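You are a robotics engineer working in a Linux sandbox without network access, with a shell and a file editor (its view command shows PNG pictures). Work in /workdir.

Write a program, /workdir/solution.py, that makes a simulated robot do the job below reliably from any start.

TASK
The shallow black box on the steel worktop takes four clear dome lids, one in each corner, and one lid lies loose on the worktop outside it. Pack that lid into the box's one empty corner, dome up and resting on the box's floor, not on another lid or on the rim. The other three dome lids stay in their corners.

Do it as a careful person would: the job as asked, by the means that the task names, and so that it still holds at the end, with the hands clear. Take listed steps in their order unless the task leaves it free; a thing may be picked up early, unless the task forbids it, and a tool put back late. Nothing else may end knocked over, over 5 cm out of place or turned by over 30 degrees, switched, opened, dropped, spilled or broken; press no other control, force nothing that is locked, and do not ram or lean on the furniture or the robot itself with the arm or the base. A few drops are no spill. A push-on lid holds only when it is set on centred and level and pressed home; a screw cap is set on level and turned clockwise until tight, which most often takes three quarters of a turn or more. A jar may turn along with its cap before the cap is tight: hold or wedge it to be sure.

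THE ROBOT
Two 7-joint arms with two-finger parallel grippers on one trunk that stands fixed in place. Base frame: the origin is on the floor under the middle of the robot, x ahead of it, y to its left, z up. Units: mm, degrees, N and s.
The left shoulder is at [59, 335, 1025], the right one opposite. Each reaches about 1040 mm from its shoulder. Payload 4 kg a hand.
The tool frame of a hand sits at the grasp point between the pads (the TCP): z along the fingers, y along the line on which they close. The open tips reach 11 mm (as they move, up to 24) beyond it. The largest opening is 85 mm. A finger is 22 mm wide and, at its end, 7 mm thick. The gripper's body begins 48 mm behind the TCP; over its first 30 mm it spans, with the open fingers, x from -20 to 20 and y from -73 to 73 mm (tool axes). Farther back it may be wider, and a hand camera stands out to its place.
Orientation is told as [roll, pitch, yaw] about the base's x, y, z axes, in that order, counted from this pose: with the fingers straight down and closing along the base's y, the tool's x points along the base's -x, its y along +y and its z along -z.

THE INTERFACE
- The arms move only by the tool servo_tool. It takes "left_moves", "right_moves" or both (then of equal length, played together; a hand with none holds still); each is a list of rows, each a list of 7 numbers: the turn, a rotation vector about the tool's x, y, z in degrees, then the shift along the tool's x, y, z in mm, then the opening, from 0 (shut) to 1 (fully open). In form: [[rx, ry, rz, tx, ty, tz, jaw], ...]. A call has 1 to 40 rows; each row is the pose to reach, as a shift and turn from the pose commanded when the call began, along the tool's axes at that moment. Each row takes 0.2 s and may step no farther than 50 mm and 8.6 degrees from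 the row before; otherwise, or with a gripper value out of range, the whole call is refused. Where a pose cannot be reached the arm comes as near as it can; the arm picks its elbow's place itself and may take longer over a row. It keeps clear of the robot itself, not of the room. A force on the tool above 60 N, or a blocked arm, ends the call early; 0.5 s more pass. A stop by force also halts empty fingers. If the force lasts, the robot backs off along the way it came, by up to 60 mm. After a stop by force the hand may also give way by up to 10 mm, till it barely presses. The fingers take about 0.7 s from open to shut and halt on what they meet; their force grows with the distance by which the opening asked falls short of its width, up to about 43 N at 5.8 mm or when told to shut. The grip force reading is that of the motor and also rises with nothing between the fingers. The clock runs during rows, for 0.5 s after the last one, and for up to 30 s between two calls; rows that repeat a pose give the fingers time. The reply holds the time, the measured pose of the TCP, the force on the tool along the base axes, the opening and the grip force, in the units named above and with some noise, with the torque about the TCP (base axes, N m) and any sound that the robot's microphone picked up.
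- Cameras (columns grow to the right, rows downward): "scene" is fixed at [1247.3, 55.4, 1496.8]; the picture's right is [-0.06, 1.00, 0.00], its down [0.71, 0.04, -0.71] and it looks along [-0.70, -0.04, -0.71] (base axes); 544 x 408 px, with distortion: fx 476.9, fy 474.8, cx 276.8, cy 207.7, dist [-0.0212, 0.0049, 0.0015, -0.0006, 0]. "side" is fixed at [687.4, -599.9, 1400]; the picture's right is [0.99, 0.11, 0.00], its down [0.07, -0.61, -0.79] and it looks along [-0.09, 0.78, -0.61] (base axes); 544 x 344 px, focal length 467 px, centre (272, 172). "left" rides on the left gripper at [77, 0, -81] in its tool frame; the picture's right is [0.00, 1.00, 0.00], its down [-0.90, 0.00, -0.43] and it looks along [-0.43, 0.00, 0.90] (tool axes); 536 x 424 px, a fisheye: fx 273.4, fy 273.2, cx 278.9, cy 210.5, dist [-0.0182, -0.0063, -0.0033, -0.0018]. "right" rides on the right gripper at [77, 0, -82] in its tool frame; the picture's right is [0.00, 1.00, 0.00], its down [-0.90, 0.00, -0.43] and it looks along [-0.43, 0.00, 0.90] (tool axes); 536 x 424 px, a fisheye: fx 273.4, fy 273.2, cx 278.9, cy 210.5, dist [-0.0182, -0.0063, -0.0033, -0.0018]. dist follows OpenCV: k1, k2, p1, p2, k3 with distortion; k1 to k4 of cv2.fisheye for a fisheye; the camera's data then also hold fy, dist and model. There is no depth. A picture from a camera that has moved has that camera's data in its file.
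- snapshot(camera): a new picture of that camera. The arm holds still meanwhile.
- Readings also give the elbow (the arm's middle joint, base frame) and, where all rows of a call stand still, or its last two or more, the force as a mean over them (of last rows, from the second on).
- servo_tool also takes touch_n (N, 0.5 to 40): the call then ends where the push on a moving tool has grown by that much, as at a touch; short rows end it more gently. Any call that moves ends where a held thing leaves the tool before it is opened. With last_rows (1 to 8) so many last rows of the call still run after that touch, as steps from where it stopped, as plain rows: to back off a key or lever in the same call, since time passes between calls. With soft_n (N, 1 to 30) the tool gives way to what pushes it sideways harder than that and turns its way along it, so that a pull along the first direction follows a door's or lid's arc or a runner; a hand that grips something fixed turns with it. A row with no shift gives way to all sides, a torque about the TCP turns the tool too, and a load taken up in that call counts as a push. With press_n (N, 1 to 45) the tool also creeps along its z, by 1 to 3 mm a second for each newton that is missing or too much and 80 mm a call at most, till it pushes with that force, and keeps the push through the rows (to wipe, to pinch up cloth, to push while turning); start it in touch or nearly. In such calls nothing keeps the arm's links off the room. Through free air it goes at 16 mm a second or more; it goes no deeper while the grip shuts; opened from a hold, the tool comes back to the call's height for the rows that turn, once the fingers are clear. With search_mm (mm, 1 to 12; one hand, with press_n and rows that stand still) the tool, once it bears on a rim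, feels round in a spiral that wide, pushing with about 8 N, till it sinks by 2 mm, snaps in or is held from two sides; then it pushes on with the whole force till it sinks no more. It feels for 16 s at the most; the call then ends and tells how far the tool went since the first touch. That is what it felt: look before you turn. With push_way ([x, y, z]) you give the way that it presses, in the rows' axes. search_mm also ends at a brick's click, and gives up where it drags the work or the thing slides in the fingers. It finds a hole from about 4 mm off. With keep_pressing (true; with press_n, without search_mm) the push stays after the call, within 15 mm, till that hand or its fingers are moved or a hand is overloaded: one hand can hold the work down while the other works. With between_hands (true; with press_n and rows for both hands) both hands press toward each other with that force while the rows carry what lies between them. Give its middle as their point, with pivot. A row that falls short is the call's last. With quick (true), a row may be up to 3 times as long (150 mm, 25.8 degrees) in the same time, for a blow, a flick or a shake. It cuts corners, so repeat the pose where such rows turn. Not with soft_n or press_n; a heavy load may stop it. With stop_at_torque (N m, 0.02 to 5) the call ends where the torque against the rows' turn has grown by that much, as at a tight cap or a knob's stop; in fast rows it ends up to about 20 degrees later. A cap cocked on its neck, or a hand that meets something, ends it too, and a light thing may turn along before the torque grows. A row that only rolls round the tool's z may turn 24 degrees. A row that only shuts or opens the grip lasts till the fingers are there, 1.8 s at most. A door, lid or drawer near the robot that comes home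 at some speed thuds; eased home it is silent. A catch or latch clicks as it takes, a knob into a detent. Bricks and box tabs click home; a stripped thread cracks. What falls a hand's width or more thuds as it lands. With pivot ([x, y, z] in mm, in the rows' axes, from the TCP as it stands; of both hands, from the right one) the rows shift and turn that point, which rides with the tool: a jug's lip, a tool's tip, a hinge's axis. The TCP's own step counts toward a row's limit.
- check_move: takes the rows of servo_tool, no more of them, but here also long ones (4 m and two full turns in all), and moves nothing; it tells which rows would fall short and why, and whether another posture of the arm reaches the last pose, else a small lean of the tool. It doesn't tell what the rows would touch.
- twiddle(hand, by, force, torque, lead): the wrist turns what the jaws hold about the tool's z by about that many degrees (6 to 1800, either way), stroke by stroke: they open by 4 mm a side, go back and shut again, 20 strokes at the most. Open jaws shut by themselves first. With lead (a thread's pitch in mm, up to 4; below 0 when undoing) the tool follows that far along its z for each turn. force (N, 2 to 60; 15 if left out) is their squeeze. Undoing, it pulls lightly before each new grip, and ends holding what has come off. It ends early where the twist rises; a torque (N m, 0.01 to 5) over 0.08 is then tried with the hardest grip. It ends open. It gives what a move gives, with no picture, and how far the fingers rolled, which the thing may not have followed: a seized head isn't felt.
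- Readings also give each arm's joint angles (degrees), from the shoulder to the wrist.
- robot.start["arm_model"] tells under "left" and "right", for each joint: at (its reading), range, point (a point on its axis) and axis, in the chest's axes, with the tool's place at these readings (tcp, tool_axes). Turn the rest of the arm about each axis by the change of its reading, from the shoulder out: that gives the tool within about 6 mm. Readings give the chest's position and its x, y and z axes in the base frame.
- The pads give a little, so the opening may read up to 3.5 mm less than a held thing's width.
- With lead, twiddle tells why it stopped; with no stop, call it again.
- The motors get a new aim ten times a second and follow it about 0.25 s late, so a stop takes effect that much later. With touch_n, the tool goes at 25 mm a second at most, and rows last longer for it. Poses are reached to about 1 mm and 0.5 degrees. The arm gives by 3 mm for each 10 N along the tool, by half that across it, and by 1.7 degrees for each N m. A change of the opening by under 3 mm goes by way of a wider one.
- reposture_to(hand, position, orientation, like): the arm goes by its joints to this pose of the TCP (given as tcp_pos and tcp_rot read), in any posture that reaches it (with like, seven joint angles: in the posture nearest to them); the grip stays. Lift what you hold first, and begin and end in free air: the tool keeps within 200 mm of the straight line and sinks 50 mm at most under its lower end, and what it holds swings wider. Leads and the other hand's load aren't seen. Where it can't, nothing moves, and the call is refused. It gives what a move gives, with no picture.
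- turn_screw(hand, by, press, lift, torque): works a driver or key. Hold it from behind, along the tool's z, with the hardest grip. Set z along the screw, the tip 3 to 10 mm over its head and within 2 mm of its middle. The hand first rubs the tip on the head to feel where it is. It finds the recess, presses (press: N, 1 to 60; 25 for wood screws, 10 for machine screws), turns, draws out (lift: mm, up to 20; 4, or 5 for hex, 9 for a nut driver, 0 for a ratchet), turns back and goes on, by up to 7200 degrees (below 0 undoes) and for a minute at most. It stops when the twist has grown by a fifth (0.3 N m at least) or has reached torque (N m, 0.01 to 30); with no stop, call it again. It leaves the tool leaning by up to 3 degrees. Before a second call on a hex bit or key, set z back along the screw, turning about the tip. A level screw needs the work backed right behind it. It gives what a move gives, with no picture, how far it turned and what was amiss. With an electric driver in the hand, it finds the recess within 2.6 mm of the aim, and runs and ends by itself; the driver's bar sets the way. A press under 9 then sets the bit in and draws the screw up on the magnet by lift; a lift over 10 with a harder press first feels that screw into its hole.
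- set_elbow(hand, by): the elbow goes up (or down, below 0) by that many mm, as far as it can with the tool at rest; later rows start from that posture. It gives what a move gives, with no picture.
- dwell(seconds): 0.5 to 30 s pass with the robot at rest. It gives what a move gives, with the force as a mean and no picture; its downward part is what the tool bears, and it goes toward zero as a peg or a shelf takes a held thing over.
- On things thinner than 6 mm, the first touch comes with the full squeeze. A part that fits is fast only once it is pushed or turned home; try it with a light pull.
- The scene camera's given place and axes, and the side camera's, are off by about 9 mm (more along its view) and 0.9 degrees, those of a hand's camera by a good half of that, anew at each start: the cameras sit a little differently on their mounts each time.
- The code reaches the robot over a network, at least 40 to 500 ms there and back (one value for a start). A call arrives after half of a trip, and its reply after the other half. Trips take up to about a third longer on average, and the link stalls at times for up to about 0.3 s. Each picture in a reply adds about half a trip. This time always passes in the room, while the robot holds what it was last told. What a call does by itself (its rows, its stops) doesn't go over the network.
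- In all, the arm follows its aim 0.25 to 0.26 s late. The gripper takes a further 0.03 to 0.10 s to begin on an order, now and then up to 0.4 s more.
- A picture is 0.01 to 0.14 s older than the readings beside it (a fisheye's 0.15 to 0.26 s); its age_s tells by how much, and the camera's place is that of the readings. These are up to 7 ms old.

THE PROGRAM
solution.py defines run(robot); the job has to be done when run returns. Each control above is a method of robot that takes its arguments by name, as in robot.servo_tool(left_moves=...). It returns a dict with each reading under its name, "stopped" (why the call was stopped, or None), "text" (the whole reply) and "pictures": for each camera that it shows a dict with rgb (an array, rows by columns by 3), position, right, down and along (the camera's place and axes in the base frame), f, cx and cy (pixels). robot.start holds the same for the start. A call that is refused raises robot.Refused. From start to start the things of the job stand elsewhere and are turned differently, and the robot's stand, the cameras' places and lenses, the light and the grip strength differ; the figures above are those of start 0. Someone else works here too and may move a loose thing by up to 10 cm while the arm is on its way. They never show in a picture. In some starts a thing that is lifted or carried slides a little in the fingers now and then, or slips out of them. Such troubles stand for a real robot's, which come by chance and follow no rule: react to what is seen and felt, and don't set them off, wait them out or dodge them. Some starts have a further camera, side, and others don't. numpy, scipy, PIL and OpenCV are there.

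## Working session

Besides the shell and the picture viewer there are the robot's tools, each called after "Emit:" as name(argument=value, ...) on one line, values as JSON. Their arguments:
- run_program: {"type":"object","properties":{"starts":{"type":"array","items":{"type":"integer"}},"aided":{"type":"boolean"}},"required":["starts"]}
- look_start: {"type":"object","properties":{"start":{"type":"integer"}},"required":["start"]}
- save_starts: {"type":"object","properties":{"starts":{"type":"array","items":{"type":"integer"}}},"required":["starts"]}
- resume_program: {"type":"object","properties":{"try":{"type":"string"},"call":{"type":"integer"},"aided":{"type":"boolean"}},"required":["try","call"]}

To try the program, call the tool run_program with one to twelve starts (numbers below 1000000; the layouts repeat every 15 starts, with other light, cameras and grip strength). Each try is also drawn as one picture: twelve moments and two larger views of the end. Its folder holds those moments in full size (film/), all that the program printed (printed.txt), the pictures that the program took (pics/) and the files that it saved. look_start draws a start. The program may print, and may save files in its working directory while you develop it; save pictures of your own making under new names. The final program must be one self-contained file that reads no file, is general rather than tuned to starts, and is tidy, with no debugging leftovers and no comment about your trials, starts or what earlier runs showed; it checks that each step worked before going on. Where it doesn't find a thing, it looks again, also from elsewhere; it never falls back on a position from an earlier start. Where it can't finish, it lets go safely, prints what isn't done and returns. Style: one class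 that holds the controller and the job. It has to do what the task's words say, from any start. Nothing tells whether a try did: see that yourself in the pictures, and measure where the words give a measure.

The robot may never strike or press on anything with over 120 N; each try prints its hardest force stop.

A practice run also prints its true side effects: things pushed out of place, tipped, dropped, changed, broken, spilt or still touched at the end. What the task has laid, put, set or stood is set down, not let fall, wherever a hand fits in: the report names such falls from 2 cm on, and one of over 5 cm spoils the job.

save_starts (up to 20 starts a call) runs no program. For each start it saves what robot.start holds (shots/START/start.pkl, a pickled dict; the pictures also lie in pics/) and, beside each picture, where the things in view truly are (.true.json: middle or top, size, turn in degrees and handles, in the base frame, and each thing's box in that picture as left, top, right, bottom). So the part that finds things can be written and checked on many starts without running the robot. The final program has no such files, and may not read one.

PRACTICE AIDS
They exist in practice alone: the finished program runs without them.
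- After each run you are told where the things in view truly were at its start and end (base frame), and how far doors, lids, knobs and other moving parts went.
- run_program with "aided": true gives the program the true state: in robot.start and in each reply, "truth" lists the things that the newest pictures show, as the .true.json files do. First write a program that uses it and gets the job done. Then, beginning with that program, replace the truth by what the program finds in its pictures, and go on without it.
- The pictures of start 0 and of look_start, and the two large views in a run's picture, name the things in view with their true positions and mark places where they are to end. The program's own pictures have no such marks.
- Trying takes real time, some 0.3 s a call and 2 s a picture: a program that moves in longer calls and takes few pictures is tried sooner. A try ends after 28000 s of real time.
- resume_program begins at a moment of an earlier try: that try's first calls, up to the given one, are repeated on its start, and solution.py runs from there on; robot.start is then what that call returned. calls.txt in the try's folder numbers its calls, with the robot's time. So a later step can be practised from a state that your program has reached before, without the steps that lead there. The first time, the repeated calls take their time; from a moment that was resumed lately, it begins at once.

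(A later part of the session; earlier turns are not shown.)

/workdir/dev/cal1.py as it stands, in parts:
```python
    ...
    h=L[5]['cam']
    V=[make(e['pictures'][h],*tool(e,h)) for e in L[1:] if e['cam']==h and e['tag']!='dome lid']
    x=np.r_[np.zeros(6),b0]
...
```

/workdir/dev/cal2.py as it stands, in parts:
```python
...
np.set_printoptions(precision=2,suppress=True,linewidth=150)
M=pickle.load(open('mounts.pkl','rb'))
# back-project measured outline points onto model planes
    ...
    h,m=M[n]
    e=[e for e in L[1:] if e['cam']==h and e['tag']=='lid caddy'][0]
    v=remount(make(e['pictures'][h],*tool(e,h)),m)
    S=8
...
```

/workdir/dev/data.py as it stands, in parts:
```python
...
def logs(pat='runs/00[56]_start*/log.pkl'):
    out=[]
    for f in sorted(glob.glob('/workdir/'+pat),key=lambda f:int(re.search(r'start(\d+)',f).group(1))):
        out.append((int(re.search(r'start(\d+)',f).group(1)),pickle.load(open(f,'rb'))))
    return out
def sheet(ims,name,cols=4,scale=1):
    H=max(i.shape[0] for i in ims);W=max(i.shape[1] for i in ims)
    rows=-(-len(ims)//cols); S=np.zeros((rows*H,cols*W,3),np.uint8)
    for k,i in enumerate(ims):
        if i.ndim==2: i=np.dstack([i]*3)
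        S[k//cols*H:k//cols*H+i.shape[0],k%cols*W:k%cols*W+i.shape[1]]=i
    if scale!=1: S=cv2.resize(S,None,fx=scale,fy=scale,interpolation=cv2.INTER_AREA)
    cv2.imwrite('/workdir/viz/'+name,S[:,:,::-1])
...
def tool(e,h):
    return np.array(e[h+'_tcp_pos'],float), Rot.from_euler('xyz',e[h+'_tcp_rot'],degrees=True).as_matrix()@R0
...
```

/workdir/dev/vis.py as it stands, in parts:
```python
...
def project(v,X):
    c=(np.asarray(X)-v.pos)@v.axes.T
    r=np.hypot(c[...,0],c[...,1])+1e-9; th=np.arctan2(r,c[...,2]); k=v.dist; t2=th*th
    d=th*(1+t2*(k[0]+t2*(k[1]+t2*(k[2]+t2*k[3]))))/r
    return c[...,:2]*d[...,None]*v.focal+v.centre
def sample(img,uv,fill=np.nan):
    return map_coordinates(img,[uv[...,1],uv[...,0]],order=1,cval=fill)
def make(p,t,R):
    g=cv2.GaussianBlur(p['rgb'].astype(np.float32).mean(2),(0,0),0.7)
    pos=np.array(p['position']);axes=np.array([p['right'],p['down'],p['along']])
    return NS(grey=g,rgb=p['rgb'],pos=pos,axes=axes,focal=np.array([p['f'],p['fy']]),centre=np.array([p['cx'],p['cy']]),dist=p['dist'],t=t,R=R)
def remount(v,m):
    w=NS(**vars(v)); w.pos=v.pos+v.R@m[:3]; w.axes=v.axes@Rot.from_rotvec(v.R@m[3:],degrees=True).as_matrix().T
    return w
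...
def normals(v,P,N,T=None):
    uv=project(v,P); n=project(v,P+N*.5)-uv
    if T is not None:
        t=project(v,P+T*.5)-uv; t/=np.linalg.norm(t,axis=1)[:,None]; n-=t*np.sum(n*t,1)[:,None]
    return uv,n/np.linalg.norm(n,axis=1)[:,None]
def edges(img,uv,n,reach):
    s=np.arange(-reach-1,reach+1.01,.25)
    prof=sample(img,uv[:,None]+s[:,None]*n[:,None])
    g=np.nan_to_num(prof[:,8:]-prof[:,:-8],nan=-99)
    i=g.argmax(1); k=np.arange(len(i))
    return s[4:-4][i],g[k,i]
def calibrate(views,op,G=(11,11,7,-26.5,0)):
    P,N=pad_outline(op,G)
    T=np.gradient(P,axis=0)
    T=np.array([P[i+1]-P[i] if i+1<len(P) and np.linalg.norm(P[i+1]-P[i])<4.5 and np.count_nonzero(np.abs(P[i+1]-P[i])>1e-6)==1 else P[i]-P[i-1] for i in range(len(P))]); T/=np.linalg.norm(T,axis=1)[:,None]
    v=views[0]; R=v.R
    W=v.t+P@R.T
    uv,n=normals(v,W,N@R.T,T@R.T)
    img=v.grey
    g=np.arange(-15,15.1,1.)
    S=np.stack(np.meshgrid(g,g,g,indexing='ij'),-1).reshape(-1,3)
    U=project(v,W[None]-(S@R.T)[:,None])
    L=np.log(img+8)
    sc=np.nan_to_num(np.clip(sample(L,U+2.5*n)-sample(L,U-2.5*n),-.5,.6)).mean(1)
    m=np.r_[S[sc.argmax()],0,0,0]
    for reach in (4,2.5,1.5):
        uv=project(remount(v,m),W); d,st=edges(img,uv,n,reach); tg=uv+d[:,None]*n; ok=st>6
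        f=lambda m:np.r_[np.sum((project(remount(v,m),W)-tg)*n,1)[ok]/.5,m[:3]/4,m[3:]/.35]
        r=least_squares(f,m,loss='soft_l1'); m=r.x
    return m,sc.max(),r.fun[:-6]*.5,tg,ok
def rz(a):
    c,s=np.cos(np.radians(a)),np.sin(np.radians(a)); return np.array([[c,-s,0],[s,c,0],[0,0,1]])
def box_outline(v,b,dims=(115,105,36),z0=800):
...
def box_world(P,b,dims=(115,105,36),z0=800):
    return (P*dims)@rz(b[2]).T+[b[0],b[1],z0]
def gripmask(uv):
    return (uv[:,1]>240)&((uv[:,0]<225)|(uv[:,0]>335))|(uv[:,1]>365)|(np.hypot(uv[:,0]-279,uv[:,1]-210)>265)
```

View /workdir/viz/z.png

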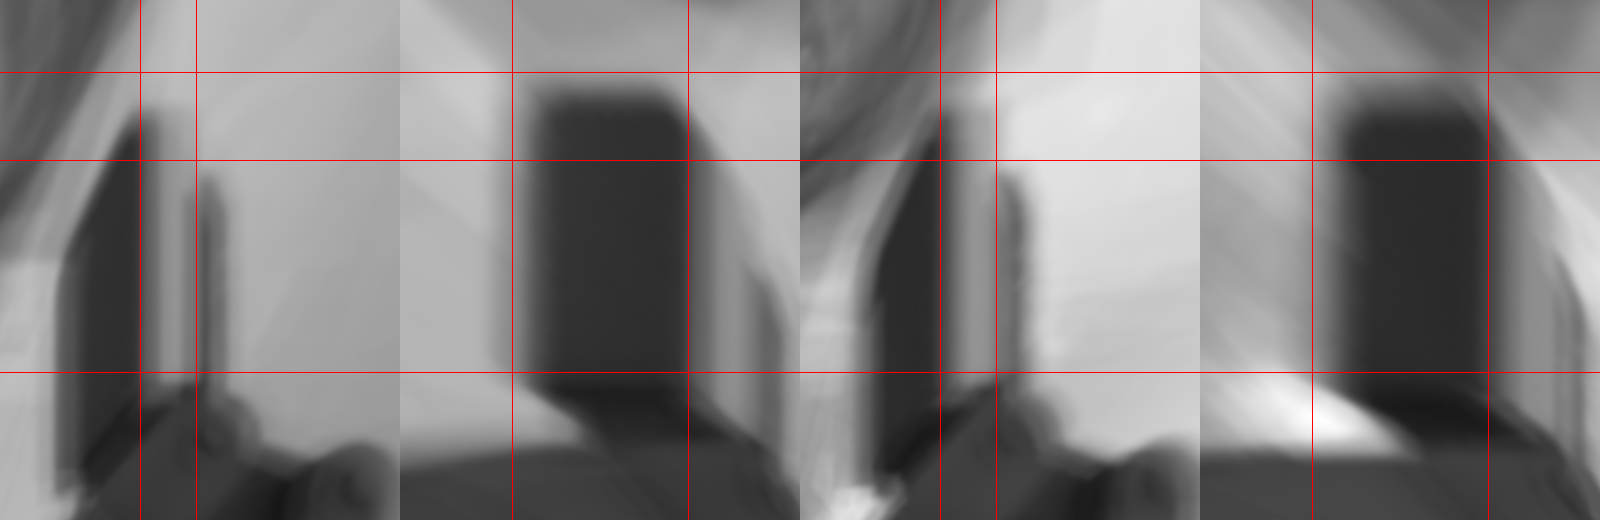

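```bash
cd /workdir/dev; cat > cal3.py <<'E'
from data import *
from vis import *
np.set_printoptions(precision=2,suppress=True,linewidth=170)
M=pickle.load(open('mounts.pkl','rb'))
LL=logs()
G=np.array([11,7.5,6.5,-26.5,.6])
def outline(G,op=85.2):
    hw,tip,th,base,dy=G; y=op/2+dy; P=[];N=[];T=[]
    for s in(-1,1):
        for a,b,n,k in [((hw-3,y,tip),(-hw+4,y,tip),(0,-1,0),7),((-hw,y,tip-4),(-hw,y,-22),(0,-1,0),8),((hw,y+1.5,tip),(hw,y+th-2,tip),(0,0,1),5),((hw,y+th,tip-2),(hw,y+th,tip-5),(0,1,0),2)]:
            P+=list(np.linspace(a,b,k)*[1,s,1]); N+=[np.array(n)*[1,s,1]]*k; t=np.subtract(b,a)*[1,s,1]; T+=[t/np.linalg.norm(t)]*k
    return np.array(P),np.array(N,float),np.array(T)
items=[]
for n,L in LL:
    box=[t for t in L[0]['truth'] if t['name']=='lid caddy'][0]
    b0=np.array([*box['centre'][:2],box['yaw']])
    h,m=M[n]
    V=[make(e['pictures'][h],*tool(e,h)) for e in L[1:] if e['cam']==h and e['tag']!='dome lid']
    x=np.r_[m,b0]
    for reach in (4,2):
        D=[]
        for v in V:
            w=remount(v,x[:6]); P,N,T=box_outline(w,x[6:]); A=rz(x[8])
            uv,nn=normals(w,box_world(P,x[6:]),N@A.T,T@A.T); d,st=edges(v.grey,uv,nn,reach); ok=(st>8)&~gripmask(uv)
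            D.append((v,P[ok],nn[ok],(uv+d[:,None]*nn)[ok]))
    v=V[1]; P,N,T=outline(G); uv,nn=normals(remount(v,m),v.t+P@v.R.T,N@v.R.T,T@v.R.T); d,st=edges(v.grey,uv,nn,6)
    items.append(dict(x=x,b0=b0,D=D,F=(v,nn,uv+d[:,None]*nn,st>12),n=n))
def res(it,x,G,dims):
    v,nn,tg,ok=it['F']; P=outline(G)[0]
    return np.concatenate([np.sum((project(remount(w,x[:6]),box_world(Q,x[6:9],dims))-t)*n,1)/.6 for w,Q,n,t in it['D']]+[x[:3]/5,x[3:6]/.5,(x[6:9]-it['b0'])/.3,np.sum((project(remount(v,x[:6]),v.t+P@v.R.T)-tg)*nn,1)[ok]/.4])
def f(X):
    G=np.r_[X[:3],-26.5,X[3]]; dims=np.r_[X[4:6],36]
    return np.concatenate([res(it,X[6+9*k:15+9*k],G,dims) for k,it in enumerate(items)])
from scipy.sparse import lil_matrix
X=np.r_[11,7.5,6.5,.6,115,105,np.concatenate([it['x'] for it in items])]
ns=[len(res(it,it['x'],G,(115,105,36))) for it in items]; J=lil_matrix((sum(ns),len(X))); J[:,:6]=1; o=0
for k,nn in enumerate(ns): J[o:o+nn,6+9*k:15+9*k]=1; o+=nn
r=least_squares(f,X,loss='soft_l1',jac_sparsity=J,max_nfev=60)
print(r.x[:6]); Z=r.x[6:].reshape(-1,9); print(Z[:,:6]); print(Z[:,:6].mean(0),Z[:,:6].std(0))
G=np.r_[r.x[:3],-26.5,r.x[3]]
R=[]
for k,it in enumerate(items):
    v,nn,tg,ok=it['F']; R.append(np.where(ok,np.sum((project(remount(v,Z[k,:6]),v.t+outline(G)[0]@v.R.T)-tg)*nn,1),np.nan))
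print(np.nanmedian(R,0)); print(np.nanmedian(np.abs(R-np.nanmedian(R,0)),0))
pickle.dump({it['n']:(M[it['n']][0],Z[k,:6],Z[k,6:]) for k,it in enumerate(items)},open('mounts2.pkl','wb'))
E
time python3 cal3.py
```

```text
[  9.7    9.66   8.07  -0.25 114.43 104.47]
[[ -3.64   3.47   2.18   0.07  -0.18   0.8 ]
 [ -1.96  -1.46   7.55  -0.74  -0.25  -0.28]
 [ -1.79   1.5   -0.94   0.29  -0.09   0.13]
 [ -2.72   4.41  14.13  -0.4   -0.13   0.11]
 [ -3.91   0.3    6.18   0.08   0.08  -0.32]
 [ -0.44  -4.54   0.77  -0.28  -0.18  -0.17]
 [  1.71   2.06  -3.53   0.35   0.27  -0.64]
 [ -1.52   1.37  -3.05   0.61   0.25   0.46]
 [  9.38  -4.86 -11.8    0.02   0.47  -0.05]
 [ -4.93   1.62   4.13   0.23  -0.23  -0.25]
 [ -4.39  -2.05   1.93  -0.03  -0.32  -0.17]
 [ -0.46   3.91   5.38   0.23  -0.3    0.37]
 [  1.23  -2.58   3.71   0.4   -0.31  -0.92]
 [  0.75  -0.01   4.22   0.15  -0.39   0.03]
 [ -7.73  -2.14  -3.08  -0.09  -0.36  -0.06]]
[-1.36  0.07  1.85  0.06 -0.11 -0.06] [3.78 2.82 5.78 0.33 0.25 0.41]
[-0.07  0.05 -0.11 -0.01 -0.19 -0.18  0.39 -0.02  0.07 -0.01 -0.01 -0.09 -0.09  0.1  -0.19  0.03  0.34  0.05 -0.22 -0.1  -0.04 -0.11 -0.04 -0.31 -0.18 -0.02  0.06 -0.29
  0.7   0.09  0.08  0.1   0.08  0.02  0.02 -0.13  0.04  0.09  0.06  0.09 -0.19 -0.11  0.04 -0.05]
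[0.33 0.27 0.24 0.3  0.29 0.13 0.28 0.22 0.32 0.23 0.2  0.24 0.25 0.24 0.35 0.19 0.23 0.29 0.25 0.28 0.21 0.23 0.27 0.13 0.19 0.22 0.31 0.21 0.3  0.09 0.05 0.24 0.22
 0.2  0.24 0.27 0.26 0.38 0.39 0.31 0.15 0.14 0.22 0.18]
real	0m11.183s
user	0m10.637s
sys	0m0.273s
```

```bash
cd /workdir/dev; python3 - <<'E'
s=open('vis.py').read()
a=s.index('def edges'); b=s.index('def calibrate')
s=s[:a]+'''def edges(img,uv,n,reach):
    s=np.arange(-reach-3,reach+3.01,.25)
    prof=sample(img,uv[:,None]+s[:,None]*n[:,None])
    rise=np.nan_to_num(prof[:,16:-8]-prof[:,8:-16],nan=-99)
    i=rise.argmax(1); k=np.arange(len(i))
    win=np.nan_to_num(prof[k[:,None],i[:,None]+np.arange(2,23)])**GAM
    w=np.clip(np.diff(win,axis=1),0,None)+1e-9
    off=(w*np.linspace(-2.375,2.375,20)).sum(1)/w.sum(1)
    return s[12:-12][i]+off,rise[k,i]
GAM=2.0
'''+s[b:]
open('vis.py','w').write(s)
E
python3 cal3.py; sed -i 's/^GAM=.*/GAM=1.0/' vis.py; python3 cal3.py | sed -n '1p;17,30p'
```

```text
[  9.8    9.66   8.39  -0.14 115.41 105.4 ]
[[ -2.93   3.44   1.48   0.03  -0.28   0.8 ]
 [ -1.46  -1.4    6.75  -0.72  -0.23  -0.28]
 [ -1.2    1.27  -1.5    0.19  -0.15   0.09]
 [ -2.25   4.66  13.46  -0.32  -0.14   0.2 ]
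 [ -3.24   0.17   5.61   0.04  -0.03  -0.36]
 [  0.34  -4.69   0.32  -0.31  -0.24  -0.27]
 [  2.41   2.28  -4.1    0.41   0.19  -0.57]
 [ -0.93   1.18  -3.73   0.47   0.18   0.46]
 [ 10.04  -4.58 -12.2    0.1    0.35  -0.01]
 [ -4.31   1.51   3.47   0.18  -0.3   -0.28]
 [ -3.7   -2.07   1.33  -0.03  -0.42  -0.17]
 [  0.18   3.78   4.79   0.2   -0.39   0.31]
 [  2.09  -2.46   3.46   0.4   -0.43  -0.84]
 [  1.47  -0.14   3.57   0.15  -0.51  -0.05]
 [ -7.14  -2.01  -3.79  -0.03  -0.4   -0.02]]
[-0.71  0.06  1.26  0.05 -0.19 -0.07] [3.81 2.8  5.74 0.3  0.25 0.4 ]
[ 0.08  0.02 -0.04 -0.05 -0.04 -0.09  0.41 -0.07 -0.02 -0.1  -0.03  0.01 -0.04  0.02  0.04  0.03  0.08  0.09 -0.04  0.03 -0.02 -0.06 -0.   -0.17 -0.23 -0.14  0.   -0.09
  0.55  0.08  0.03  0.08  0.07  0.04  0.    0.02  0.06  0.09  0.02 -0.03 -0.06 -0.09 -0.05 -0.09]
[0.18 0.16 0.14 0.13 0.15 0.16 0.27 0.14 0.18 0.15 0.17 0.12 0.06 0.19 0.16 0.18 0.17 0.17 0.12 0.14 0.24 0.16 0.15 0.1  0.23 0.17 0.22 0.17 0.39 0.14 0.16 0.13 0.07
 0.1  0.14 0.15 0.23 0.16 0.19 0.23 0.18 0.15 0.24 0.17]
[  9.7    9.53   8.11  -0.23 114.46 104.5 ]
[-1.31  0.07  1.7   0.06 -0.1  -0.06] [3.78 2.81 5.75 0.32 0.25 0.39]
[ 0.07  0.01 -0.02 -0.02 -0.04 -0.04  0.43  0.06  0.01 -0.13 -0.04 -0.04 -0.09 -0.08 -0.07  0.17  0.12  0.1  -0.14 -0.11 -0.09 -0.07 -0.02 -0.26 -0.25 -0.13 -0.04 -0.1
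  0.59  0.16  0.12  0.1   0.04  0.03 -0.03  0.01  0.05  0.15  0.01  0.07 -0.09 -0.18  0.01 -0.03]
[0.21 0.17 0.12 0.12 0.14 0.12 0.27 0.13 0.18 0.12 0.17 0.18 0.1  0.24 0.15 0.17 0.27 0.22 0.12 0.12 0.18 0.16 0.18 0.18 0.2  0.19 0.25 0.19 0.38 0.16 0.13 0.13 0.11
 0.11 0.14 0.16 0.23 0.18 0.29 0.2  0.18 0.22 0.22 0.18]
```

```bash
cd /workdir/dev; sed -i 's/^GAM=.*/GAM=1.5/' vis.py; python3 cal3.py | sed -n '1p;17p'; cat >> vis.py <<'E'
def dome_outline(v,C,k=48,R=41.3):
    C=np.asarray(C,float); to=v.pos-C; d=np.linalg.norm(to,axis=-1,keepdims=True); to=to/d
    a=np.cross(to,[1.,0,0]); a/=np.linalg.norm(a,axis=-1,keepdims=True); b=np.cross(to,a)
    ph=np.arange(k)[:,None]*2*np.pi/k; s=(R/d)[...,None]
    n=(a[...,None,:]*np.cos(ph)+b[...,None,:]*np.sin(ph))*np.sqrt(1-s*s)+to[...,None,:]*s
    n[...,2]=np.maximum(n[...,2],0); 
    return n/np.linalg.norm(n,axis=-1,keepdims=True)
E
cat > prof.py <<'E'
from data import *
from vis import *
np.set_printoptions(precision=2,suppress=True,linewidth=190)
M=pickle.load(open('mounts2.pkl','rb'))
rs=np.arange(20,56,.25); ims=[]
for n,L in logs():
    if n not in (1,3,6,9,10,12): continue
    row=[]
    for k in (2,3,4,5,6):
        e=L[k];h=e['cam'];v=make(e['pictures'][h],*tool(e,h))
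        T=[t for t in e['truth'] if t['name']=='dome lid' and (t['foot_top_z'][0]<801.5)==(k<5)]
        t=min(T,key=lambda t:np.hypot(*(np.array(t['centre'])-v.pos)[:2]))
        C=np.array([*t['centre'][:2],t['foot_top_z'][0]+3.5])
        Lg=np.log(v.grey+5); sg=1 if k<5 else -1
        g=np.arange(-16,16.1,.5); S=C+np.stack(np.meshgrid(g,g,[0]),-1).reshape(-1,3)
        N=dome_outline(v,S); sc=np.nanmean(np.clip(sg*(sample(Lg,project(v,S[:,None]+N*43))-sample(Lg,project(v,S[:,None]+N*40))),-.1,.1 if k<5 else .4),1)
        C=S[np.nanargmax(sc)]; N=dome_outline(v,C,180)
        P=sample(Lg,project(v,C+N[:,None]*rs[:,None])); P-=np.nanmedian(P[:,-25:])
        im=np.nan_to_num(np.clip(170+P*500 if k<5 else 40+P*130,0,255)).astype(np.uint8); im=np.dstack([im]*3); im[::6,[80,100]]=(255,0,0)
        row.append(cv2.resize(im,None,fx=2,fy=1))
    ims+=row
sheet(ims,'z.png',5)
E
python3 prof.py
```

```text
[  9.75   9.63   8.26  -0.17 115.   105.01]
[-0.95  0.07  1.47  0.06 -0.16 -0.06] [3.8  2.8  5.74 0.31 0.25 0.39]
```

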